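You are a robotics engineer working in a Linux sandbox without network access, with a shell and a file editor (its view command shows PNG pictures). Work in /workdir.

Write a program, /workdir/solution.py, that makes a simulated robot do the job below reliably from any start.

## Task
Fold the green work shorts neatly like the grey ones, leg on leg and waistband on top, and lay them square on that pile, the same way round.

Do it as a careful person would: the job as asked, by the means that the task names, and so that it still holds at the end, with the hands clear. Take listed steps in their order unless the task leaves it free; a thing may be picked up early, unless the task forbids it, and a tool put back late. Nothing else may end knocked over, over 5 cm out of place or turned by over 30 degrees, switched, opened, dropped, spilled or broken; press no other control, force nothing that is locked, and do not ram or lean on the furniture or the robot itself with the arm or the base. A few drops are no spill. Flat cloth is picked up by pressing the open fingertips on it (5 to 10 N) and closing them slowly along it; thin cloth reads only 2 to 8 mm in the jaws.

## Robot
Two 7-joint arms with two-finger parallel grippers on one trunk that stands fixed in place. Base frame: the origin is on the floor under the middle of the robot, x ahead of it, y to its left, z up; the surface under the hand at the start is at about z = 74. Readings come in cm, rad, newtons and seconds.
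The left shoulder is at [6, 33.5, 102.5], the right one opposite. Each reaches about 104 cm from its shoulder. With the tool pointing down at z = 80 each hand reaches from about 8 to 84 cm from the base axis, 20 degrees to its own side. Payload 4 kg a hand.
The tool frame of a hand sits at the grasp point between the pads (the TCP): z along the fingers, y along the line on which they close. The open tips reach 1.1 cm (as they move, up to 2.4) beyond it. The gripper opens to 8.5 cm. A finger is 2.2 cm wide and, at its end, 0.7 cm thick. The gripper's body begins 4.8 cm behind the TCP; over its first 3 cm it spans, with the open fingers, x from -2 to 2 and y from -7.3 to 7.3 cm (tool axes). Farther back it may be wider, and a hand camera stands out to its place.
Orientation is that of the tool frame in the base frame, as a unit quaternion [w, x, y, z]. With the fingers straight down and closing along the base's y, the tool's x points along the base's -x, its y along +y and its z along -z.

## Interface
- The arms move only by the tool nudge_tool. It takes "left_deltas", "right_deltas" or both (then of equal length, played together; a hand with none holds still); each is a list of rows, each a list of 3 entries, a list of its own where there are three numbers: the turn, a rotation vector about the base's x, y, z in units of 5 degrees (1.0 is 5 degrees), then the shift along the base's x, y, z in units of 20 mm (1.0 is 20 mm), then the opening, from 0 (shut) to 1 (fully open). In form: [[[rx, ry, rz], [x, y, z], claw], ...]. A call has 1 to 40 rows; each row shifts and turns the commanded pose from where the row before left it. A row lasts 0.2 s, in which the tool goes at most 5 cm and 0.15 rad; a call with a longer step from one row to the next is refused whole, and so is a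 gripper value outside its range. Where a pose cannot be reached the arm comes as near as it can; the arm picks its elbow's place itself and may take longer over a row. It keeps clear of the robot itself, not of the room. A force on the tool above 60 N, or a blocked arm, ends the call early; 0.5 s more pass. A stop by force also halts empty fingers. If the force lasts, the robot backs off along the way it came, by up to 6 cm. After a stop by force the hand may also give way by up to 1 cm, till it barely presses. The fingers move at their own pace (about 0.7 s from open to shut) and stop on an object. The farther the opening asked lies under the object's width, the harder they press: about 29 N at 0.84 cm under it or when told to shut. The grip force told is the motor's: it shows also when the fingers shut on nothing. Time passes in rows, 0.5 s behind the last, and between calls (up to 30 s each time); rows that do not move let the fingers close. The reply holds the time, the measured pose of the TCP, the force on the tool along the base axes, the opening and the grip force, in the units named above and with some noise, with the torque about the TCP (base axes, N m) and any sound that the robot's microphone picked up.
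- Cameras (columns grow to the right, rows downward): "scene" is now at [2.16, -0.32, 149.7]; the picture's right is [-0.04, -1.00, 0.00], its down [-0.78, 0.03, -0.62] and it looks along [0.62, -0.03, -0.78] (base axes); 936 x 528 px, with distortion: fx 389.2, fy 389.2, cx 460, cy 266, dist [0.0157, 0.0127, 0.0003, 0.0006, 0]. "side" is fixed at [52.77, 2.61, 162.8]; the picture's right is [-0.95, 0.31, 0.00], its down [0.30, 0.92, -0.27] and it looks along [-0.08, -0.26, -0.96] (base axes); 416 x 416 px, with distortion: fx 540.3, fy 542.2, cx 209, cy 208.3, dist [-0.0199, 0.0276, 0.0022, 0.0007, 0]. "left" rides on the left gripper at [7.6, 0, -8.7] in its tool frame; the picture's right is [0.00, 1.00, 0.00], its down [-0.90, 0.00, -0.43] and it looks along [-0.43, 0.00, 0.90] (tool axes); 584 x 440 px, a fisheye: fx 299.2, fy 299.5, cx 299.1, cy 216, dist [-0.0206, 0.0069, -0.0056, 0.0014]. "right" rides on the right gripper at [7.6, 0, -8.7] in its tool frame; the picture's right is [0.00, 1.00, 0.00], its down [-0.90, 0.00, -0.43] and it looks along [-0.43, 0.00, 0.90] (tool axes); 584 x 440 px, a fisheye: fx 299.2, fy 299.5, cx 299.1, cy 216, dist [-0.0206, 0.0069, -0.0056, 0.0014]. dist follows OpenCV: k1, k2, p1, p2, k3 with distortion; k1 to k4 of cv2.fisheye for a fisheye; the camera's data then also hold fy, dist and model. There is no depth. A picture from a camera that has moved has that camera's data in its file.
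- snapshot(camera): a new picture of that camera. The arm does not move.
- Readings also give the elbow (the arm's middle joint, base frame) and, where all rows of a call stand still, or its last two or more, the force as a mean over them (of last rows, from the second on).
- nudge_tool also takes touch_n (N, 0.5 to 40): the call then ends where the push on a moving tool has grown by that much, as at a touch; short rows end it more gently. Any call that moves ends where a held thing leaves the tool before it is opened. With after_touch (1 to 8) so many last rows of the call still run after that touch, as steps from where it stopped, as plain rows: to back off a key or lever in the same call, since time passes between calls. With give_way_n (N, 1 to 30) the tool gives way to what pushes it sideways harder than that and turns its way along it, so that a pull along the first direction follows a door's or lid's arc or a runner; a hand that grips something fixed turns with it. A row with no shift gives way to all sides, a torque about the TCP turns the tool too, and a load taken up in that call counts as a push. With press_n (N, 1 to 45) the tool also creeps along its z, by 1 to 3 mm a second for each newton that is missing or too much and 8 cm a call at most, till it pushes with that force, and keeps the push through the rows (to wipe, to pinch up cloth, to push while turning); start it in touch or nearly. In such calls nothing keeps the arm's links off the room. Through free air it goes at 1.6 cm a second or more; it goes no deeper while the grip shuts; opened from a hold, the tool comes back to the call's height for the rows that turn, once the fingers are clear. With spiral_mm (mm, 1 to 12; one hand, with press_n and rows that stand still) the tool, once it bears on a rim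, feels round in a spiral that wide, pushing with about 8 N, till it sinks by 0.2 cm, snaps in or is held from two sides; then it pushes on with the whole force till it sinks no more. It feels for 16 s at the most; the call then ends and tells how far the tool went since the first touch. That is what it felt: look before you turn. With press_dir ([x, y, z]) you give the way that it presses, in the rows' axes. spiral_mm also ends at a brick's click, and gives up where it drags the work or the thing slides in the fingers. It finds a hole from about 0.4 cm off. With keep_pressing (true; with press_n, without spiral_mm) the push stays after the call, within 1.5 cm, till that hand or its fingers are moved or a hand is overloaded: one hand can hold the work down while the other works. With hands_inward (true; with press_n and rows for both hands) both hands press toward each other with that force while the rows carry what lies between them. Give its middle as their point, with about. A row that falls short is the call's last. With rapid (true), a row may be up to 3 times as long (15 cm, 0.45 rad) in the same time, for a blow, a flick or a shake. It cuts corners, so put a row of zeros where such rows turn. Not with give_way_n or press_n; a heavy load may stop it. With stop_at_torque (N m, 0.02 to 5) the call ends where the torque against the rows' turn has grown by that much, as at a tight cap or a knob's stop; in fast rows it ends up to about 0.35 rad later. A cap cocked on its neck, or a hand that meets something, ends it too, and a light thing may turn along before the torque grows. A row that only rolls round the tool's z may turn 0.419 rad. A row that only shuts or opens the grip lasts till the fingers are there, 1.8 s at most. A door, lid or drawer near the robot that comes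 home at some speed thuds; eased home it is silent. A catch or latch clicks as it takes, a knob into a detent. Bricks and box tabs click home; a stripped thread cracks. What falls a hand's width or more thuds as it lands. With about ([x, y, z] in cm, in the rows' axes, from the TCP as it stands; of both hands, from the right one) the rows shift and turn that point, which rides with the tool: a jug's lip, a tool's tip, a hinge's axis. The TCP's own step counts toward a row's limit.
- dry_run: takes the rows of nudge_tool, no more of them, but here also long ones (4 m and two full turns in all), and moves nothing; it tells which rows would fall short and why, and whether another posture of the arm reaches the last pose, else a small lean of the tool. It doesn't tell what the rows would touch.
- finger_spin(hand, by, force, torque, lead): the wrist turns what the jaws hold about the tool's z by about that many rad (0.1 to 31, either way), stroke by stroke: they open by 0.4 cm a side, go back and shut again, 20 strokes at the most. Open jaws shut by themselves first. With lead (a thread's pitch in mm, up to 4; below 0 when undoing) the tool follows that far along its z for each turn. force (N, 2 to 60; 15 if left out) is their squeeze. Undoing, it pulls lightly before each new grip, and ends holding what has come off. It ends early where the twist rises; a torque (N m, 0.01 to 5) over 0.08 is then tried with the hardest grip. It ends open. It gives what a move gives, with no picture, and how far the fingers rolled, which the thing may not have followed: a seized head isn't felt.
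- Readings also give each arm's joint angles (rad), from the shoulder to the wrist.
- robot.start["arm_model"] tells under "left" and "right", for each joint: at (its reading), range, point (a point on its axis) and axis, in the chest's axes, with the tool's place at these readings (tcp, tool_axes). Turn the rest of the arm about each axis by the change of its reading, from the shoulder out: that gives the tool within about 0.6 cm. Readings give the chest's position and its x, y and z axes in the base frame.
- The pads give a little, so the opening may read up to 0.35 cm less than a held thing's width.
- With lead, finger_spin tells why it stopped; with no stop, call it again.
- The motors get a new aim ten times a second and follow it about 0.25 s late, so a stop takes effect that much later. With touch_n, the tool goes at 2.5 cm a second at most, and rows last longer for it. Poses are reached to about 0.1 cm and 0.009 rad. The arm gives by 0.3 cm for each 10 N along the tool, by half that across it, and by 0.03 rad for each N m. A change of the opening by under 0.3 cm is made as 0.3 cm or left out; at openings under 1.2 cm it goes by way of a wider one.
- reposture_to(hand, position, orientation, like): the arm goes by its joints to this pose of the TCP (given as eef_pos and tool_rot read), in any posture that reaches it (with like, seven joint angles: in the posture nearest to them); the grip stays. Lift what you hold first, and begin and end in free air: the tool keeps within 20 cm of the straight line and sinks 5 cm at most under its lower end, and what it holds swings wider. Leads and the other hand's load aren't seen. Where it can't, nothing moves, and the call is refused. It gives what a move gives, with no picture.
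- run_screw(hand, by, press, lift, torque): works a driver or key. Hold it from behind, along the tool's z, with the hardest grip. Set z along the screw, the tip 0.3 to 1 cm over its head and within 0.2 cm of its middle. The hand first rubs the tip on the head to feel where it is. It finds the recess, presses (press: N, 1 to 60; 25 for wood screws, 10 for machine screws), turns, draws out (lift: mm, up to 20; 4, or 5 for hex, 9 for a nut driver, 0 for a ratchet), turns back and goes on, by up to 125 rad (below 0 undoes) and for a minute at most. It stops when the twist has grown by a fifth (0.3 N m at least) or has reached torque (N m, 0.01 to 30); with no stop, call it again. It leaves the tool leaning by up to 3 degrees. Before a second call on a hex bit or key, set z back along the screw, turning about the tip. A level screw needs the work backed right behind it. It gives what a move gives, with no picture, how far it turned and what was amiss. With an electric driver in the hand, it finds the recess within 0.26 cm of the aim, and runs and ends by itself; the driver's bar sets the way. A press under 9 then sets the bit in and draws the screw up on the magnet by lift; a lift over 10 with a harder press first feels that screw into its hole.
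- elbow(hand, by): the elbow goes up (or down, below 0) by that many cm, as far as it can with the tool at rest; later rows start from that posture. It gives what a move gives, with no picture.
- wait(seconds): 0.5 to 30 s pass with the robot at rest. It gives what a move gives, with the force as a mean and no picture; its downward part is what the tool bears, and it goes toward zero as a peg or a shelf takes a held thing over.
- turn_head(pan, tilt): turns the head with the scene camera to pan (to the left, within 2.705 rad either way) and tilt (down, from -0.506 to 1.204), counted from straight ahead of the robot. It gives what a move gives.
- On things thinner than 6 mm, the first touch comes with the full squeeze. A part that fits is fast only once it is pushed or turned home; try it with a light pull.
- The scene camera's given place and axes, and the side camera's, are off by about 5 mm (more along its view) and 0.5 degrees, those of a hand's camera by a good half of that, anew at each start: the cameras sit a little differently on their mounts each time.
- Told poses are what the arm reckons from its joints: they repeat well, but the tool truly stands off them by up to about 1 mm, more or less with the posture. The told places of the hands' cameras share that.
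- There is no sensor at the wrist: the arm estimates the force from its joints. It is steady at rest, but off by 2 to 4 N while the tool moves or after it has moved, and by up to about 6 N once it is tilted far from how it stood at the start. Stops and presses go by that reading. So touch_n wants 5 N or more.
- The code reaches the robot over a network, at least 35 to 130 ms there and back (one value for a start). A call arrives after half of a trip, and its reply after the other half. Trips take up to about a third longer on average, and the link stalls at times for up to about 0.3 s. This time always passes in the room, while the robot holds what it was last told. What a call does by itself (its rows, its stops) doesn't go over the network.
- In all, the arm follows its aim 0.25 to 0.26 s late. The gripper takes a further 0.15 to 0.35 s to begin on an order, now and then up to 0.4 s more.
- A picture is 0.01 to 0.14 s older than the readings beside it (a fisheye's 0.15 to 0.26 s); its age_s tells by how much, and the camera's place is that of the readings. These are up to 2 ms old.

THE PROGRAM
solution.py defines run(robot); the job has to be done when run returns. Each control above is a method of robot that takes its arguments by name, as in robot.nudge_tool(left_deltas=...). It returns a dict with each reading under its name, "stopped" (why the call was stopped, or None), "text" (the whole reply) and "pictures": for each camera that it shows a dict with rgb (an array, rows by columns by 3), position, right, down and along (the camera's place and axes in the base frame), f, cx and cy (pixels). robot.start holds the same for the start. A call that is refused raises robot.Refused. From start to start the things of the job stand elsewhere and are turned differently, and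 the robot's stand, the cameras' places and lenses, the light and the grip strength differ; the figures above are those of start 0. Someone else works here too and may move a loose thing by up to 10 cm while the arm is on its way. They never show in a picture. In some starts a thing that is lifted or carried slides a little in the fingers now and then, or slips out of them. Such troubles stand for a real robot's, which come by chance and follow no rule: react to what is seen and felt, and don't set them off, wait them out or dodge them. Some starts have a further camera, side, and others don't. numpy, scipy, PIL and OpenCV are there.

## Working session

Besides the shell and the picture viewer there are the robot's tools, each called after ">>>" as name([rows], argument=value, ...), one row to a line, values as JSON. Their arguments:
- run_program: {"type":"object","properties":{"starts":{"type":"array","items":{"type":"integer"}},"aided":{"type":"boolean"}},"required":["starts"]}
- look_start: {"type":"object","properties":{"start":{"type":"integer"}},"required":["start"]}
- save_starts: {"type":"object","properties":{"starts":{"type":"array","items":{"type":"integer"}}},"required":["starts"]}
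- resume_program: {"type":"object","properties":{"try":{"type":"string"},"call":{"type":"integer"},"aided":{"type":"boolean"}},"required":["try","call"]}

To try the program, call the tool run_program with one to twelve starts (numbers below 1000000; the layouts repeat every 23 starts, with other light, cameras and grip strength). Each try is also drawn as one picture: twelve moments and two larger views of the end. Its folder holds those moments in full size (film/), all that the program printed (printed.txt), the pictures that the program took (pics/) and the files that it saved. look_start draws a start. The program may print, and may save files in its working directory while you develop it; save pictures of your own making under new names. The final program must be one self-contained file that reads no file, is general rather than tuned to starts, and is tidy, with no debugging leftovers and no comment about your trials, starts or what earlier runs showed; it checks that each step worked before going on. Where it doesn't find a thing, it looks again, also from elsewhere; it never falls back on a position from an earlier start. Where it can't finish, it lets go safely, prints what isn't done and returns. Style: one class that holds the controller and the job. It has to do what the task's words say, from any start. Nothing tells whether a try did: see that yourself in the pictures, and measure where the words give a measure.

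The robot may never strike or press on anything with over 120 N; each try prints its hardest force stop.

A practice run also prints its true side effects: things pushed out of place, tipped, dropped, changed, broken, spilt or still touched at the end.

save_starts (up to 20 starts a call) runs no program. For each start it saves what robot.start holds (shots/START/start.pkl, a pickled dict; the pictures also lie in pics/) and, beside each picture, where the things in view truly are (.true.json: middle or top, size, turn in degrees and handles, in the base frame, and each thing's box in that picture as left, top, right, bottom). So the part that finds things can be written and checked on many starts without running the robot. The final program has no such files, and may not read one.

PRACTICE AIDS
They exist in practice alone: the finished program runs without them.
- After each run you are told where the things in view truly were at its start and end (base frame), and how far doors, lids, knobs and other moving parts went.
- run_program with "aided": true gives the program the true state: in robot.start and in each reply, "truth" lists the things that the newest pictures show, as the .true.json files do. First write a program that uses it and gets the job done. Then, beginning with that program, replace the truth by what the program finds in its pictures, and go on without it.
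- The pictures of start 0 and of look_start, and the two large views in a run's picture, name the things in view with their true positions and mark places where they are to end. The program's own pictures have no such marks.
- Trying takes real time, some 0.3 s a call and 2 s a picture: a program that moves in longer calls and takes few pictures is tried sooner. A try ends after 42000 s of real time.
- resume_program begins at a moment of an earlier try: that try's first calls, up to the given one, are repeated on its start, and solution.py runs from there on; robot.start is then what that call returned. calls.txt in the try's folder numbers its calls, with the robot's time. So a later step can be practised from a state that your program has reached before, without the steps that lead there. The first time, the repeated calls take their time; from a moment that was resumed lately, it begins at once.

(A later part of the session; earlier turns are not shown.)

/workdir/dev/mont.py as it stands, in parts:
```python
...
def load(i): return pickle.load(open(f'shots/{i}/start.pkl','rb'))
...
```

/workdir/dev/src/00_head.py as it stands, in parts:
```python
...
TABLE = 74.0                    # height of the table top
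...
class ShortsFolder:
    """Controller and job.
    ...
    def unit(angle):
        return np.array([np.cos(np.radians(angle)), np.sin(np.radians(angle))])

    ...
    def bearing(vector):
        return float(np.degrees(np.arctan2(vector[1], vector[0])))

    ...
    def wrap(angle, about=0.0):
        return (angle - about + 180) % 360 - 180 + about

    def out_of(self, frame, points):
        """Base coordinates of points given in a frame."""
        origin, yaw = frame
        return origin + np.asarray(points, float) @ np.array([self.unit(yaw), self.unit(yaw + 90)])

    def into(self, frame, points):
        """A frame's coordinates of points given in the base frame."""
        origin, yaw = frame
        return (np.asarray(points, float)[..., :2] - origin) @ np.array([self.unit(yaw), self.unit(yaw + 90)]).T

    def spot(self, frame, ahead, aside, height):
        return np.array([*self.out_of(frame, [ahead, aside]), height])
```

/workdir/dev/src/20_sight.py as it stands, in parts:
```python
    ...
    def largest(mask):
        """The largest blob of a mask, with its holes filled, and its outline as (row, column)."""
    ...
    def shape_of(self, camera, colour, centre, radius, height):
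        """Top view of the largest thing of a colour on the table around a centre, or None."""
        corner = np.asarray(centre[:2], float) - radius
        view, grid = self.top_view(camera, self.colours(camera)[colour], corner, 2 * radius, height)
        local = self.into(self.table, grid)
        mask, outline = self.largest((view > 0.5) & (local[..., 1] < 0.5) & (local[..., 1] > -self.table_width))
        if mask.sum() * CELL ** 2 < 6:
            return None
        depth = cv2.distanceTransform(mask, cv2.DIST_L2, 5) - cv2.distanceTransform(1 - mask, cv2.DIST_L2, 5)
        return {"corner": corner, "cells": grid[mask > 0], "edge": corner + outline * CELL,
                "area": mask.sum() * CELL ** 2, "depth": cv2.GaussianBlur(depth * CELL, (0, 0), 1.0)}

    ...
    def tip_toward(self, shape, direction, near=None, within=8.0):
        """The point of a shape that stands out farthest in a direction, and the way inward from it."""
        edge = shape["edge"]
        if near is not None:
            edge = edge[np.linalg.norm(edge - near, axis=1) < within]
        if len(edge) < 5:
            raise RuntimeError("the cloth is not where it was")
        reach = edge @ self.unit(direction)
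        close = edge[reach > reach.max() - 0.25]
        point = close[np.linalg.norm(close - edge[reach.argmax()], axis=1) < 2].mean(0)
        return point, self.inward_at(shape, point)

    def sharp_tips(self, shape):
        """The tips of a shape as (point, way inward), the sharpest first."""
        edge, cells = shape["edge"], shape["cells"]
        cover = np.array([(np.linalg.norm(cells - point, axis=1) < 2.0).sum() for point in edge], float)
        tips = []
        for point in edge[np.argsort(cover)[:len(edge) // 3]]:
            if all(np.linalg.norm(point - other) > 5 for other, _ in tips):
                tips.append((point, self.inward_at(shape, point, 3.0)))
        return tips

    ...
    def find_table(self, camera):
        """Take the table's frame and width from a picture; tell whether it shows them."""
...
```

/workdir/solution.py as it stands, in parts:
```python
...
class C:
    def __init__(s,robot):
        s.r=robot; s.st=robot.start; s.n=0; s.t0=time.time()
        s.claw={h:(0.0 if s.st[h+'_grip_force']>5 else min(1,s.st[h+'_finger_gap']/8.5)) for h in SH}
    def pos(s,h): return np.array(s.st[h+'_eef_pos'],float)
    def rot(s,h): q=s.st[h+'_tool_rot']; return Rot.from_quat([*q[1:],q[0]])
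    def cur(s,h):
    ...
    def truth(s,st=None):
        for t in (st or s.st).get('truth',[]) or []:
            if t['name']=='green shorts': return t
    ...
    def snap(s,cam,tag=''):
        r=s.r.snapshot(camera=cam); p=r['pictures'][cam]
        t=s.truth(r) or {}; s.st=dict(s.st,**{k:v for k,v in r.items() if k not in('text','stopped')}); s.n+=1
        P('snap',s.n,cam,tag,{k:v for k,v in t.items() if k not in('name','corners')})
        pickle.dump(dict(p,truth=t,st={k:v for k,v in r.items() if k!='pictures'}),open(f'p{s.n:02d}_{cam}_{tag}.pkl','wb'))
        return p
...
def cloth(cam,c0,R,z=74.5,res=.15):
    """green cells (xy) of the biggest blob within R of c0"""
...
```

View /workdir/out/a.png

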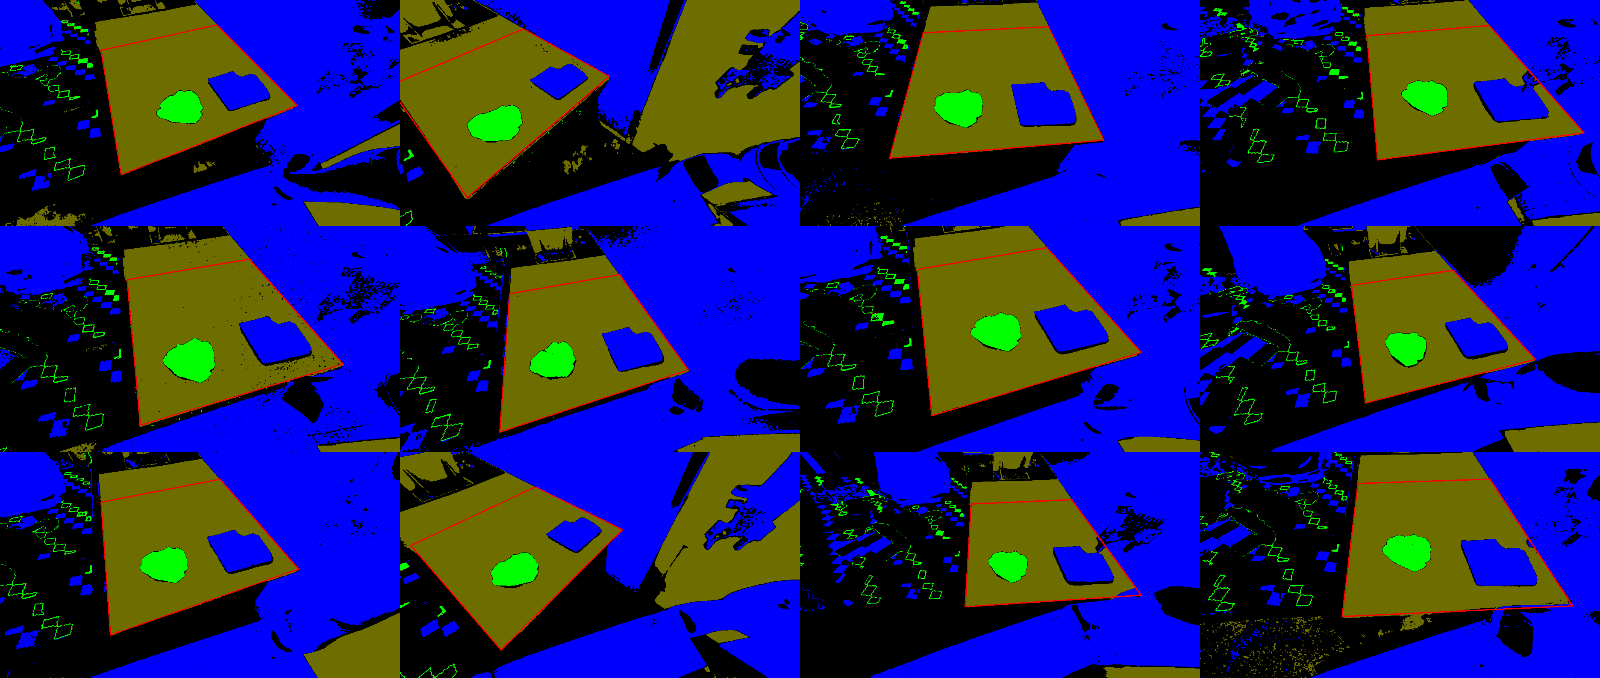

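```bash
cd /workdir; python - <<'E'
f='dev/src/20_sight.py'; s=open(f).read()
s=s.replace("""        local = self.into(self.table, grid)
        mask, outline = self.largest((view > 0.5) & (local[..., 1] < 0.5) & (local[..., 1] > -self.table_width))
""","""        ahead, aside = self.into(self.table, grid).transpose(2, 0, 1)
        mask, outline = self.largest((view > 0.5) & (ahead > -3) & (aside < 0.5) & (aside > 2.5 - self.table_width))
""")
open(f,'w').write(s)
E
python dev/t_survey.py
```

```text
 0 True yaw 6 w 98.7 heap [ 23. -37.] 427 pile [  9.8 -59.5] -0.0 L27.3 W29.3 sk-3.5 | scene [-14.7  16.4] hand [-13.   15.5] -0.2 L26.5 W29.5 sk-1.0 tips [1, 22, 9]
 1 True yaw 0 w 98.0 heap [ 31. -36.] 431 pile [  9.6 -58.7] -0.7 L27.1 W29.3 sk-3.1 | scene [-14.6  17.2] hand [-13.3  15.5] -0.1 L26.3 W29.5 sk-1.4 tips [22, 1, 20]
 2 True yaw -3 w 98.1 heap [ 25. -28.] 427 pile [  9.3 -58.6] -0.6 L27.3 W29.7 sk-2.9 | scene [-15.2  16.9] hand [-13.6  15.7] -0.8 L26.7 W29.6 sk-1.2 tips [1, 23, 20]
 3 True yaw 3 w 97.2 heap [ 26. -31.] 431 pile [  9.2 -58.8] -0.6 L27.2 W29.2 sk-3.3 | scene [-14.8  17. ] hand [-13.5  15.2] -0.5 L26.4 W29.3 sk-1.2 tips [2, 22, 10]
 4 True yaw 9 w 97.9 heap [ 27. -31.] 434 pile [  9.5 -59.6] -0.3 L27.4 W29.3 sk-3.6 | scene [-14.4  17.7] hand [-13.3  15.5] -1.4 L25.9 W28.9 sk-1.3 tips [2, 22, 10]
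 5 True yaw 33 w 97.8 heap [ 22. -27.] 468 pile [  8.9 -58.4] -0.7 L26.8 W28.8 sk-3.5 tips [2, 22, 10]
 6 True yaw -12 w 97.4 heap [ 24. -30.] 439 pile [  9.1 -59. ] -0.2 L27.5 W29.4 sk-3.7 | scene [-15.6  16.2] hand [-13.5  15.6] -1.0 L26.6 W29.6 sk-1.3 tips [1, 22, 9]
 7 True yaw 10 w 98.8 heap [ 30. -33.] 454 pile [  9.8 -59.3] -0.3 L27.7 W30.0 sk-3.3 | scene [-13.8  16. ] hand [-13.3  15.7] -0.9 L26.5 W29.6 sk-1.1 tips [22, 1, 15]
 8 True yaw -9 w 98.7 heap [ 31. -30.] 448 pile [ -2.2 -95.8] 91.6 L31.0 W42.2 sk3.7 tips [23, 20, 23]
 9 True yaw 13 w 98.1 heap [ 26. -28.] 426 pile [  9.  -58.9] -0.5 L27.6 W29.6 sk-3.1 | scene [-15.   16.6] hand [-13.1  15.6] -1.0 L26.5 W29.5 sk-1.3 tips [2, 22, 10]
10 True yaw 12 w 98.2 heap [ 21. -29.] 409 pile [  9.7 -58.7] -0.9 L27.6 W29.7 sk-3.7 tips [1, 23, 20]
11 True yaw 7 w 97.5 heap [ 22. -28.] 409 pile [  9.5 -58.5] -0.4 L26.9 W29.4 sk-3.1 | scene [-14.1  16.9] hand [-13.6  15.5] -0.7 L26.3 W29.2 sk-1.6 tips [1, 22, 10]
12 True yaw 9 w 98.9 heap [ 24. -27.] 437 pile [  9.1 -59.6] -0.2 L27.9 W29.8 sk-3.1 tips [1, 10, 22]
13 True yaw 5 w 97.1 heap [ 23. -30.] 425 pile [  9.1 -58.3] -0.8 L27.1 W29.2 sk-3.9 | scene [-15.   16.4] hand [-13.4  15.1] -0.9 L26.2 W29.2 sk-1.2 tips [23, 1, 20]
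14 True yaw -1 w 97.9 heap [ 22. -27.] 419 pile [  9.1 -58.7] -0.6 L27.0 W29.3 sk-3.3 | scene [-13.9  16.5] hand [-13.2  15.7] -0.4 L26.6 W29.6 sk-0.8 tips [23, 1, 10]
15 True yaw -3 w 98.5 heap [ 26. -29.] 457 pile [  9.1 -59.6] -0.2 L27.7 W29.7 sk-3.4 | scene [-14.   16.1] hand [-13.3  16.1] -0.9 L26.5 W29.5 sk-0.7 tips [22, 2, 10]
16 True yaw 0 w 97.0 heap [ 27. -27.] 407 pile [  8.9 -58.8] 0.0 L26.9 W29.3 sk-3.7 | scene [-15.2  16.6] hand [-13.7  15.3] -0.2 L26.6 W29.6 sk-1.5 tips [2, 10, 22]
17 True yaw -9 w 99.1 heap [ 21. -30.] 423 pile [  9.2 -59.6] -0.9 L27.8 W30.0 sk-3.6 | scene [-14.4  15. ] hand [-13.2  15.7] -0.7 L26.1 W29.0 sk-1.2 tips [2, 23, 10]
18 True yaw 35 w 99.0 heap [ 29. -29.] 459 pile [  9.7 -59.4] 0.3 L27.7 W29.8 sk-3.1 tips [2, 10, 22]
19 True yaw -13 w 98.0 heap [ 25. -27.] 434 pile [  9.2 -59. ] -0.9 L27.3 W29.2 sk-4.2 | scene [-14.6  17.5] hand [-13.4  15.6] -0.5 L26.6 W29.6 sk-1.6 tips [23, 1, 20]
20 True yaw -6 w 98.9 heap [ 31. -32.] 457 pile [  9.6 -59.1] -0.4 L27.9 W30.1 sk-2.4 | scene [-15.   16.2] hand [-12.7  15.6] -1.0 L26.3 W29.3 sk-1.1 tips [22, 2, 19]
21 True yaw -14 w 97.6 heap [ 32. -30.] 435 pile [  9.6 -59. ] -0.2 L27.4 W29.4 sk-3.3 | scene [-15.   17.2] hand [-13.6  16.2] -0.6 L26.9 W29.9 sk-1.1 tips [23, 1, 20]
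22 True yaw -3 w 97.4 heap [ 27. -26.] 435 pile [  9.8 -58.4] -0.8 L27.3 W29.2 sk-2.4 tips [22, 2, 11]
28 True yaw 32 w 99.7 heap [ 23. -28.] 501 pile [  9.7 -60.3] 0.2 L28.2 W29.6 sk-2.7 tips [2, 23, 10]
```

```bash
cd /workdir; cat > dev/z.py <<'E'
import pickle,glob,sys
src=''.join(open(f'/workdir/dev/src/{f}').read() for f in ('00_head.py','20_sight.py')); exec(src)
class R: start={}
D=[]
for d in sorted(glob.glob('/workdir/runs/03[12]_start*'),key=lambda d:int(d.split('start')[1])):
    s=ShortsFolder(R); p=pickle.load(open(glob.glob(d+'/p01*')[0],'rb')); ok=s.find_table(p); t=p['truth']
    h=s.shape_of(pickle.load(open(glob.glob(d+'/p02*')[0],'rb')),'green',t['centre'],22,TABLE+.7); W=np.array(t['own_corners'][3][:2])
    o=[]
    for r in (1.2,1.6,2,2.5,3,3.5,4):
        cov=np.array([(np.linalg.norm(h['cells']-q,axis=1)<r).sum()*.04/(np.pi*r*r)*360 for q in h['edge']]); n=np.linalg.norm(h['edge']-W,axis=1)<3.5
        o.append((cov[n].min(),cov[~n].min()))
    D.append(o)
D=np.array(D); print(D.mean(0).round(0)); print((D[...,1]-D[...,0]).round(0).T)
E
python dev/z.py
```

```text
[[132. 125.]
 [122. 117.]
 [117. 117.]
 [112. 120.]
 [110. 119.]
 [113. 115.]
 [112. 109.]]
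[[-16. -29.  -3.  -6.   3.   0.  -6. -16. -35.   0.   6.   6.  10.  -3.
  -16. -19.  -3.   6.  10.  -6. -19. -16. -13.   0.]
 [-14. -27.   2.  -5.   4.   2.  -4. -13. -29.  11.   9.   9.   4.  -2.
  -13. -14.  -4.   7.   9. -13. -14. -13.  -7.  -2.]
 [ -8. -18.   9.  -1.   7.   7.   3.  -6. -26.  14.  15.  10.   8.   2.
   -6. -10.   1.  13.  11.  -6.  -6.  -6. -11.   1.]
 [  1.  -1.  18.  11.  13.  13.  13.   6. -24.  21.  20.  20.  15.   4.
    7.   4.  10.  15.  14.   4.   1.   8.  -1.   9.]
 [  6.   3.  16.   6.  13.  13.  14.   9. -29.  16.  14.  15.  14.   6.
    8.   8.  13.  11.  18.   7.   6.  10.   5.  11.]
 [  2.  -3.   7.   1.   6.   7.   6.   1. -29.   6.   7.   6.   7.  -1.
    3.   6.   5.   4.   9.   6.   4.   3.   0.   4.]
 [ -3.  -8.   1.  -4.   1.   2.   1.  -4. -30.   1.   3.  -1.   1.  -5.
   -4.  -2.   1.  -1.   5.  -3.  -3.  -3.  -6.   1.]]
```

```bash
cd /workdir; sed -i 's/axis=1) < 2.0).sum() for point in edge/axis=1) < 2.9).sum() for point in edge/' dev/src/20_sight.py
cat > dev/src/10_motion.py <<'E'
    # ------------------------------------------------------------------ motion

    @staticmethod
    def tilt_of(pose):
        return Rotation.from_rotvec(np.radians([pose[5], -pose[4], 0]))

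    def turn_of(self, pose):
        return self.tilt_of(pose) * Rotation.from_euler("xz", [180, pose[3]], degrees=True)

    def axis_of(self, pose):
        return self.tilt_of(pose).apply([0, 0, -1])

    def pose_now(self, hand):
        w, x, y, z = self.reading[hand + "_tool_rot"]
        turn = Rotation.from_quat([x, y, z, w])
        axis = turn.apply([0, 0, 1])
        lean = np.degrees(np.arccos(np.clip(-axis[2], -1, 1))) * self.unit(self.bearing(axis))
        pose = np.array([*(self.reading[hand + "_eef_pos"] + TCP_TO_TIP * axis), 0, *lean])
        pose[3] = self.wrap(self.bearing((self.tilt_of(pose).inv() * turn).apply([1, 0, 0])), self.heading[hand])
        return pose

    def away(self, hand, point):
        """Direction from a hand's shoulder to a point."""
        return self.bearing(np.asarray(point)[:2] - SHOULDER[hand][:2])

    def least_lean(self, hand, point, direction, preferred=0.0):
        """The lean toward a direction, nearest to the preferred one, that reaches a point; or None."""
        leans = np.arange(-40.0, 100.0)
        axes = np.column_stack([np.outer(np.sin(np.radians(leans)), self.unit(direction)), -np.cos(np.radians(leans))])
        wrists = np.asarray(point) - WRIST_TO_TIP * axes - SHOULDER[hand]
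        span = np.linalg.norm(wrists, axis=1)
        elbow = np.arccos(np.clip((span ** 2 + FOREARM ** 2 - UPPER_ARM ** 2) / (2 * span * FOREARM), -1, 1))
        bend = np.arccos(np.clip((axes * wrists).sum(1) / span, -1, 1)) - elbow
        leans = leans[(span < 71.0) & (span > 27) & (bend < 1.45)]
        return leans[abs(leans - preferred).argmin()] if len(leans) else None

    def pose_at(self, hand, point, heading, preferred=0.0):
        """The most upright pose in reach at a point."""
        direction = self.away(hand, point)
        lean = self.least_lean(hand, point, direction, preferred)
        if lean is None:
            raise RuntimeError(f"the {hand} hand cannot reach {np.round(point).tolist()}")
        return np.array([*point, heading, *(lean * self.unit(direction))])

    def pose_on(self, hand, point, heading, give=90.0, most=58.0):
        """A pose with both fingertips level at a point, near a heading or its opposite: as far
        points need a lean, and that only goes across the jaws, the heading may give way."""
        direction, options = self.away(hand, point), []
        for change in np.arange(-give, give + 1, 5.0):
            for turned in (self.wrap(heading + change, direction), self.wrap(heading + change + 180, direction)):
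                lean = self.least_lean(hand, point, turned) if abs(turned - direction) < 110 else None
                if lean is not None and -25 <= lean <= most:
                    pose = np.array([*point, turned, *(lean * self.unit(turned))])
                    pose[2] += 1.1 * abs(np.sin(np.radians(lean)))
                    if self.clear_of_neighbour(pose):
                        options.append((abs(lean) + 0.7 * abs(change) + 0.02 * abs(turned - direction), pose))
        if not options:
            raise RuntimeError(f"the {hand} hand cannot get at {np.round(point).tolist()}")
        return min(options, key=lambda option: option[0])[1]

    def clear_of_neighbour(self, pose):
        """Whether the hand stays out of the higher table on the left and the things on it."""
        body = [[x, y, z] for x, half, depths in ((2, 7.3, (-7, -10)), (-2, 7.3, (-7, -10)), (10, 4.5, (-10, -13)),
                                                 (-4.5, 4.5, (-12, -20)), (0, 5, (0,)))
                for y in (-half, half) for z in depths]
        points = pose[:3] + self.turn_of(pose).apply(body)
        return bool(((self.into(self.table, points)[:, 1] < 0) | (points[:, 2] > TRANSIT - 1)).all())

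    def nudge(self, rows, **options):
        try:
            self.reading = self.robot.nudge_tool(**{hand + "_deltas": part for hand, part in rows.items()}, **options)
        except self.robot.Refused as refusal:
            raise RuntimeError(f"a move was refused: {refusal}") from None
        for hand in rows:
            self.heading[hand] = self.pose_now(hand)[3]

    def move(self, paths, pace=4.7, rest=0, **options):
        """Take hands through poses, in step with each other, at most so many cm a row."""
        paths = {hand: np.atleast_2d(path) for hand, path in paths.items()}
        tracks = {hand: [self.pose_now(hand)] for hand in paths}
        for index, stride in enumerate(np.broadcast_to(pace, len(next(iter(paths.values()))))):
            count = 1
            for hand, path in paths.items():
                change = path[index] - tracks[hand][-1]
                lean = np.linalg.norm(change[4:])
                turn = np.radians(np.hypot(abs(change[3]) + 0.5 * lean, lean))
                count = max(count, (np.linalg.norm(change[:3]) + TCP_TO_TIP * np.radians(lean)) / stride, turn / 0.145)
            for hand, path in paths.items():
                tracks[hand] += list(np.linspace(tracks[hand][-1], path[index], int(np.ceil(count)) + 1)[1:])
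        tracks = {hand: track + track[-1:] * rest for hand, track in tracks.items()}
        length = len(next(iter(tracks.values()))) - 1
        for first in range(0, length, 20 if length > 40 else 40):
            last = min(length, first + (20 if length > 40 else 40))
            self.heading.update({hand: track[last][3] for hand, track in tracks.items()})
            self.nudge({hand: self.rows_of(hand, track[first:last + 1]) for hand, track in tracks.items()}, **options)
            self.check_hold()
            if self.reading["stopped"]:
                break
        miss = max(np.linalg.norm(self.pose_now(hand)[:3] - path[-1][:3]) for hand, path in paths.items())
        if miss > 2 and "touch_n" not in options:
            raise RuntimeError(f"a move fell {miss:.0f} cm short ({self.reading['stopped']})")

    def rows_of(self, hand, track):
        turns = [self.turn_of(pose) for pose in track]
        places = [pose[:3] - TCP_TO_TIP * self.axis_of(pose) for pose in track]
        return [[(np.degrees((turns[i + 1] * turns[i].inv()).as_rotvec()) / 5).tolist(),
                 ((places[i + 1] - places[i]) / 2).tolist(), self.opening[hand] / JAW] for i in range(len(track) - 1)]

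    def stay(self, hands, rows=1, **options):
        """Rows without motion, in which the jaws go to their opening or the hands press."""
        self.nudge({hand: [[[0, 0, 0], [0, 0, 0], self.opening[hand] / JAW]] * rows for hand in hands}, **options)

    def check_hold(self):
        for hand in self.held:
            if self.reading[hand + "_finger_gap"] < 0.07:
                raise RuntimeError(f"the {hand} hand has no cloth")

    @staticmethod
    def raised(pose, by):
        return pose + np.array([0, 0, by, 0, 0, 0])

    def travel(self, goals):
        """Take empty hands to poses, rising first where they are low."""
        paths = {}
        for hand, goal in goals.items():
            now = self.pose_now(hand)
            far = np.linalg.norm(goal[:2] - now[:2]) > 12
            start = self.raised(now, max(0, (TRANSIT if far else min(goal[2], TRANSIT)) - now[2]))
            paths[hand] = [self.pose_at(hand, start[:3], now[3]) if np.linalg.norm(now[4:]) > 3 else start, goal]
        self.move(paths)

    def release(self, hands, opening=5.0):
        self.opening.update({hand: opening for hand in hands})
        for hand in hands:
            self.held.pop(hand, None)
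        self.stay(hands)

    def park(self, hands=HANDS):
        """Put hands beside the place of work, out of the head camera's way."""
        goals = {}
        for hand in hands:
            point = self.spot(self.work, 0, 43 if hand == "left" else -46, 100)
            goals[hand] = self.pose_at(hand, point, self.away(hand, point))
        self.travel(goals)

    def look(self, camera):
        return self.robot.snapshot(camera=camera)["pictures"][camera]

    def turn_head(self, point):
        if self.gaze is None or np.linalg.norm(self.gaze - point) > 8:
            self.gaze = np.array(point)
            self.reading = self.robot.turn_head(pan=float(np.radians(self.bearing(point))),
                                                tilt=float(min(1.2, np.arctan2(149 - point[2], np.hypot(*point[:2])))))

    def overview(self, height=TABLE + 0.6):
        """The shorts as the head camera sees them."""
        for ahead, aside in ((20, -5), (25, -35), (45, 10)):
            middle = self.spot(self.work, ahead, aside, TABLE)
            self.turn_head(middle)
            shape = self.shape_of(self.look("scene"), "green", middle, 65, height)
            if shape and shape["area"] > 100:
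                return shape
        raise RuntimeError("the shorts are not in sight")

    def viewpoint(self, hand, point, heading, distance):
        """The most upright pose from which the hand's camera has a point in plain view."""
        direction = self.away(hand, point)
        for lean in sorted(range(-30, 70, 3), key=lambda value: abs(value - 6)):
            pose = np.array([0, 0, 0, heading, *(lean * self.unit(direction))])
            pose[:3] = point - self.turn_of(pose).apply([7.6 - 0.24 * distance, 0, distance - 11.1])
            if self.least_lean(hand, pose[:3], direction, lean) == lean:
                return pose
        raise RuntimeError(f"the {hand} hand cannot look at {np.round(point).tolist()}")

    # ------------------------------------------------------------------- grips

    @staticmethod
    def shortening(opening):
        """How much shorter the fingers are at an opening than when shut."""
        return TCP_TO_TIP + 3.28 - np.sqrt(5.72 ** 2 - (opening / 2 - 0.55) ** 2)

    def touch_pose(self, hand, point, heading, opening, height, **limits):
        """The pose in which open fingertips are at a height over a point."""
        pose = self.pose_on(hand, [*point, height], heading, **limits)
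        pose[2] += self.shortening(opening) * self.axis_of(pose)[2]
        return pose

    def hover_over(self, pose):
        return self.raised(pose + np.r_[-10 * self.axis_of(pose), 0, 0, 0], 4)

    def shut_on_cloth(self, poses, press=7.0):
        """Press open fingertips down and close them along the cloth."""
        self.move(poses, pace=4)
        self.stay(poses, 3, press_n=press, press_dir=[0, 0, -1])
        self.opening.update({hand: 0.0 for hand in poses})
        self.stay(poses, press_n=press, press_dir=[0, 0, -1])

    def pinch_tips(self, tips, opening=5.0, inside=1.8, floor=TABLE, thickness=0.6, give=90.0):
        """Take tips of the cloth, given for each hand as (point, way inward), after a close look."""
        def pose_for(hand, point, inward):
            return self.touch_pose(hand, point + inside * self.unit(inward), inward, opening, floor + 0.7, give=give)

        self.opening.update({hand: opening for hand in tips})
        self.travel({hand: self.hover_over(pose_for(hand, *tip)) for hand, tip in tips.items()})
        found = {}
        for hand, (point, inward) in tips.items():
            shape = self.shape_of(self.look(hand), "green", point, 12, floor + thickness)
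            if shape is None:
                raise RuntimeError("the cloth is not where it was")
            found[hand] = self.tip_toward(shape, inward + 180, point, 4.5)
        poses = {}
        for hand, (point, inward) in found.items():
            heading = self.pose_now(hand)[3]
            poses[hand] = self.touch_pose(hand, point + inside * self.unit(inward), heading, opening, floor + 0.7, give=10)
        self.move({hand: self.raised(pose, 5) for hand, pose in poses.items()})
        self.shut_on_cloth(poses)
        self.held.update({hand: found[hand][1] - poses[hand][3] for hand in poses})
        self.check_hold()
        return found

    def holding(self, hand, point, cloth):
        """A pose at a point in which the cloth runs out of the jaws in a given direction."""
        direction = self.away(hand, point)
        heading = self.wrap(cloth - self.held[hand], self.wrap(self.heading[hand], direction))
        return self.pose_at(hand, point, float(np.clip(heading, direction - 125, direction + 125)))

    def carry(self, stations, toward=0.0, **options):
        """Move what both hands hold through stations (frame, ahead, aside, height, span): the hands
        are level and a span apart across the frame. The cloth leaves each pair of jaws toward the
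        other hand, turned ahead by a given angle."""
        self.move({hand: [self.holding(hand, self.spot(frame, ahead, aside + side * span / 2, height),
                                       frame[1] - side * (90 - toward))
                          for frame, ahead, aside, height, span in stations]
                   for hand, side in zip(HANDS, (1, -1))}, **options)

    def span(self):
        return float(np.linalg.norm(self.pose_now("left")[:3] - self.pose_now("right")[:3]))

    def sweep(self, frame, strokes, height):
        """Brush open fingertips over the cloth; strokes gives each hand's start and end in a frame."""
        self.opening.update({hand: JAW for hand in strokes})
        paths = {}
        for hand, stroke in strokes.items():
            start, end = self.out_of(frame, stroke)
            first = self.touch_pose(hand, start, self.bearing(end - start), JAW, height, give=25)
            paths[hand] = [first, self.touch_pose(hand, end, first[3], JAW, height, give=10)]
        self.travel({hand: self.raised(path[0], 10) for hand, path in paths.items()})
        self.move({hand: [*path, self.raised(path[1], 6)] for hand, path in paths.items()}, pace=[4, 2.2, 4.5])

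E
cat > dev/src/30_spread.py <<'E'
    # ------------------------------------------------------------------ survey

    def survey(self):
        """Find the table and the pile, and choose the place of work."""
        self.move({"left": [24, 48, 108, 10, 0, 0], "right": [22, -44, 108, -30, 0, 0]})
        for point in ([55, -14, TABLE], [50, -40, TABLE], [55, 15, TABLE]):
            self.turn_head(np.array(point))
            if self.find_table(self.look("scene")):
                break
        else:
            raise RuntimeError("the table is not in sight")
        self.work = self.choose_work(self.out_of(self.table, [10, 38 - self.table_width]))
        return self.take_corner

    def choose_work(self, pile_corner):
        """The frame in which the spread shorts are on the free table and best within reach."""
        best, beside = (-np.inf, None), self.into(self.table, pile_corner)[1]
        reaches = (("left", 0, 23, TABLE, 88), ("left", 37, 28, TABLE, 94), ("left", 53, 23, 130, 102),
                   ("right", 0, -23, TABLE, 88), ("right", 54, -8, TABLE, 98), ("right", 53, -23, 130, 102))
        for turn in range(-20, 16, 2):
            for ahead in np.arange(4.0, 22):
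                for aside in np.arange(-38.0, -26):
                    frame = (self.out_of(self.table, [ahead, aside]), self.table[1] + turn)
                    near, waist, hem = (self.into(self.table, self.out_of(frame, points)) for points in (
                        [[-1, 24], [-5, -5], [-4, -25]], [[0, 24], [37, 29]], [[-3, -26], [24, -22]]))
                    margins = [*(near[:, 0] - 2), *(-5 - waist[:, 1]), *(hem[:, 1] - beside - 1),
                               *((self.out_of(frame, [[0, 23], [0, -23]])[:, 0] - 26) / 2),
                               *((limit - np.linalg.norm(self.spot(frame, u, v, z) - SHOULDER[hand])) / 2
                                 for hand, u, v, z, limit in reaches)]
                    score = -np.exp(-np.array(margins) / 2).sum()
                    if score > best[0]:
                        best = (score, frame)
        return best[1]

    # --------------------------------------------------------------- spreading

    def take_corner(self):
        """The left hand takes the sharpest tip of the shorts, however they lie."""
        self.park()
        middle = self.overview(TABLE + 3)["cells"].mean(0)
        self.travel({"left": self.viewpoint("left", [*middle, TABLE], self.away("left", middle), 36)})
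        shape = self.shape_of(self.look("left"), "green", middle, 40, TABLE + 0.7)
        if shape is None:
            raise RuntimeError("the cloth is not where it was")
        self.pinch_tips({"left": self.sharp_tips(shape)[0]})
        return self.take_lowest

    def take_lowest(self):
        """Let the shorts hang from the left hand, trail their lowest tip on the table and take it."""
        work, now = self.work, self.pose_now("left")
        path = [(18, -4, 143), (18, -3, 139), (16, 12, 122), (14, 25, 108)]
        poses = [self.holding("left", self.spot(work, *place), work[1] - 90) for place in path]
        self.move({"left": [self.raised(now, 5), self.pose_at("left", [*(now[:2] + poses[0][:2]) / 2, 105], now[3]), poses[0]]},
                  rest=2)
        self.move({"left": poses[1:]}, pace=4)
        self.pinch_tips({"right": self.tip_toward(self.overview(), work[1] - 90)})
        return self.stretch

    def stretch(self):
        """Lift the two tips and draw them apart: their distance tells which corners they are."""
        work = self.work
        self.move({hand: self.raised(self.pose_now(hand), 4) for hand in HANDS})
        self.carry([(work, 24, 0, 130, 32)])
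        self.carry([(work, 24, 0, 130, 72)], touch_n=7)
        span = self.span()
        self.note("span", span)
        if 41 < span < 51:
            return self.lay_flat
        if span >= 51:
            return self.take_apex
        raise RuntimeError("the hands do not hold two corners")

    def take_apex(self):
        """Held from corner to far corner, the shorts hang in a point: the other end of a side seam."""
        work, span = self.work, self.span() - 3
        aside = min(0.0, 21 - span / 2)
        self.carry([(work, 24, 0, 130, span), (work, 42, aside, 121, span), (work, 38, aside, 113, span),
                    (work, 17, aside, 94, span), (work, 2, aside, 83, span)], pace=4.2)
        self.release(["right"])
        self.pinch_tips({"right": self.tip_toward(self.overview(), work[1])}, opening=5.5, inside=2.0)
        return self.stretch

    def lay_flat(self):
        """Held by one side seam, the shorts hang open: trail them flat onto the table."""
        work, span = self.work, self.span() - 1.2
        self.carry([(work, 26, 0, 133, span), (work, 50, 0, 134, span)], rest=1)
        self.carry([(work, 53, 0, 129, span), (work, 49, 0, 121, span), (work, 28, 0, 101, span),
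                    (work, 12, 0, 86, span), (work, 3, 0, 78, span), (work, 0, 0, TABLE + 1.3, span)], pace=4.2)
        self.release(HANDS)
        self.park()
        self.overview()
        self.sweep(work, {"left": [[13, 9], [-6, 9]], "right": [[13, -14], [-6, -14]]}, TABLE + 0.6)
        self.park()
        self.overview()
        return None

E
cat > dev/src/90_job.py <<'E'
    # --------------------------------------------------------------------- job

    def note(self, *values):
        pass

    def do(self, step):
        return step()

    def run(self):
        step = self.survey
        while step:
            step = self.do(step)


def run(robot):
    ShortsFolder(robot).run()
E
cat > dev/wrap.py <<'E'

# ======== dev wrapper
import pickle,time,json,os,glob,traceback
_LOG=open('log.txt','a')
def P(*a): print(*a,file=_LOG,flush=True)
class Spy:
    def __init__(s,r,n=0): s.r=r; s.n=n; s.start=r.start; s.Refused=r.Refused; s.t0=time.time(); s.truth={}; s.k=0; s.tag=''; s.clock=0; s.owner=None
    def __getattr__(s,name):
        def f(**k):
            r=getattr(s.r,name)(**k); s.n+=1
            for t in r.get('truth') or []:
                if t['name']=='green shorts': s.truth=t
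            if name=='snapshot':
                s.k+=1; cam=k['camera']; pickle.dump(dict(r['pictures'][cam],truth=s.truth),open(f'p{s.k:02d}_{cam}_{s.tag}.pkl','wb'))
                P(f'  {s.n} snap p{s.k:02d} {cam}',s.truth.get('own_corners',''),s.truth.get('top_z',''))
            else:
                s.clock=r['clock']; w=[l[:200] for l in r['text'].split('\n') if 'reach' in l or 'heard' in l or 'sound' in l or 'left the' in l or 'short' in l and 'shorts' not in l]
                o=s.owner; wall=''
                if o.table is not None:
                    d=o.into(o.table,r['right_elbow'])[1]+o.table_width
                    if d<12: wall=f'ELBOW {d:.0f}'
                P(f"  {s.n} t={r['clock']:.0f}/{time.time()-s.t0:.0f}",'P' if 'press_n' in k else '',*[f"{h[0]} {np.round(r[h+'_eef_pos'],1).tolist()} F{np.round(r[h+'_wrist_force']).astype(int).tolist()} g{r[h+'_finger_gap']}" for h in HANDS if h+'_deltas' in k],(r['stopped'] or '')[:150],*w,wall)
            return r
        return f
class Dev(ShortsFolder):
    def note(s,*v): P('   #',*[np.round(x,1).tolist() if isinstance(x,(float,np.ndarray,np.floating)) else x for x in v])
    def do(s,step):
        name=step.__name__; sp=s.robot; sp.tag=name; P(f'== {name} at call {sp.n} t={sp.clock:.0f}')
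        pickle.dump((name,{k:v for k,v in s.__dict__.items() if k not in('robot',)}|{'reading':{k:v for k,v in s.reading.items() if k!='pictures'}}),open(f'ck{sp.n}.pkl','wb'))
        if name in CFG.get('stop',[]) and sp.n>CFG.get('call',-1) or sp.clock>CFG.get('until',1e9): raise SystemExit
        try: return step()
        except RuntimeError as e:
            P('!! FAIL',e); s.fails=getattr(s,'fails',0)+1
            if s.fails>CFG.get('fails',0):
                sp.snapshot(camera='scene'); raise SystemExit
            raise
def run(robot):
    sp=Spy(robot,CFG.get('call',0)); d=Dev(sp); sp.owner=d
    try:
        if 'try' in CFG:
            name,st=pickle.load(open(f"/workdir/runs/{CFG['try']}/ck{CFG['call']}.pkl",'rb')); d.__dict__.update(st); d.fails=0
            d.survey=getattr(d,CFG.get('step',name))
        d.run()
    except SystemExit: pass
    except Exception: P(traceback.format_exc()); raise
    P('END')
E
cat > dev/mk2.sh <<'E'
#!/bin/bash
# mk2.sh 'python dict or list of dicts (cycled per run)' [extra.py]
cd /workdir; cat dev/src/*.py > dev/core.py; cat dev/core.py dev/wrap.py > solution.py; echo 0 > dev/cnt
cat >> solution.py <<F
CFG=${1:-dict()}
if isinstance(CFG,list):
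    _k=int(open('/workdir/dev/cnt').read()); open('/workdir/dev/cnt','w').write(str(_k+1)); CFG=CFG[_k%len(CFG)]
F
[ -n "$2" ] && cat $2 >> solution.py; python -m py_compile solution.py
E
cat > dev/z.py <<'E'
import pickle,glob,sys,time
src=''.join(open(f).read() for f in sorted(glob.glob('/workdir/dev/src/*.py'))); exec(src)
class R: start={}
for d in sorted(glob.glob('/workdir/runs/03[12]_start*'),key=lambda d:int(d.split('start')[1])):
    s=ShortsFolder(R); p=pickle.load(open(glob.glob(d+'/p01*')[0],'rb')); ok=s.find_table(p); t0=time.time()
    w=s.choose_work(s.out_of(s.table, [10, 38 - s.table_width]))
    print(d.split('start')[1],s.into(s.table,w[0]).round(),w[1]-s.table[1],[round(np.linalg.norm(s.spot(w,u,v,z)-SHOULDER[h])) for h,u,v,z in (("left", 0, 23, TABLE), ("left", 37, 28, TABLE), ("left", 53, 23, 130),("right", 0, -23, TABLE), ("right", 54, -8, TABLE), ("right", 53, -23, 130))],round(time.time()-t0,1))
E
python dev/z.py
```

```text
0 [ 10. -32.] -6.0 [51, 82, 97, 48, 99, 96] 0.6
1 [ 13. -31.] -8.0 [53, 83, 98, 41, 90, 87] 0.6
2 [ 15. -32.] -6.0 [56, 83, 99, 40, 86, 85] 0.6
3 [ 12. -31.] -8.0 [51, 83, 98, 46, 96, 92] 0.6
4 [ 15. -30.] -14.0 [45, 78, 92, 46, 95, 89] 0.6
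5 [  5. -28.] -20.0 [48, 81, 96, 66, 118, 113] 0.6
6 [  9. -32.] -4.0 [56, 90, 105, 46, 95, 89] 0.6
7 [ 11. -31.] -10.0 [50, 81, 97, 48, 99, 96] 0.6
8 [  8. -33.] 0.0 [64, 89, 105, 46, 87, 89] 0.6
9 [ 12. -30.] -12.0 [49, 79, 95, 48, 98, 95] 0.6
10 [ 11. -31.] -8.0 [55, 82, 97, 50, 99, 98] 0.6
11 [ 17. -30.] -12.0 [47, 78, 94, 42, 91, 87] 0.6
12 [ 10. -32.] -8.0 [50, 81, 96, 49, 100, 96] 0.6
13 [ 14. -30.] -12.0 [47, 80, 94, 44, 93, 88] 0.7
14 [ 17. -31.] -8.0 [52, 81, 97, 39, 87, 85] 0.6
15 [ 12. -31.] -8.0 [51, 84, 99, 44, 93, 88] 0.6
16 [ 19. -30.] -12.0 [46, 79, 94, 43, 90, 83] 0.6
17 [ 11. -32.] -6.0 [52, 85, 100, 42, 90, 85] 0.6
18 [  8. -27.] -20.0 [44, 76, 90, 60, 113, 108] 0.6
19 [ 10. -33.] -2.0 [60, 89, 104, 40, 85, 84] 0.6
20 [ 10. -33.] -2.0 [56, 86, 101, 43, 90, 89] 0.6
21 [ 10. -32.] -2.0 [57, 88, 104, 39, 86, 84] 0.6
22 [ 11. -32.] -4.0 [59, 85, 101, 43, 88, 88] 0.6
28 [  5. -31.] -20.0 [51, 84, 98, 67, 120, 115] 0.6
```

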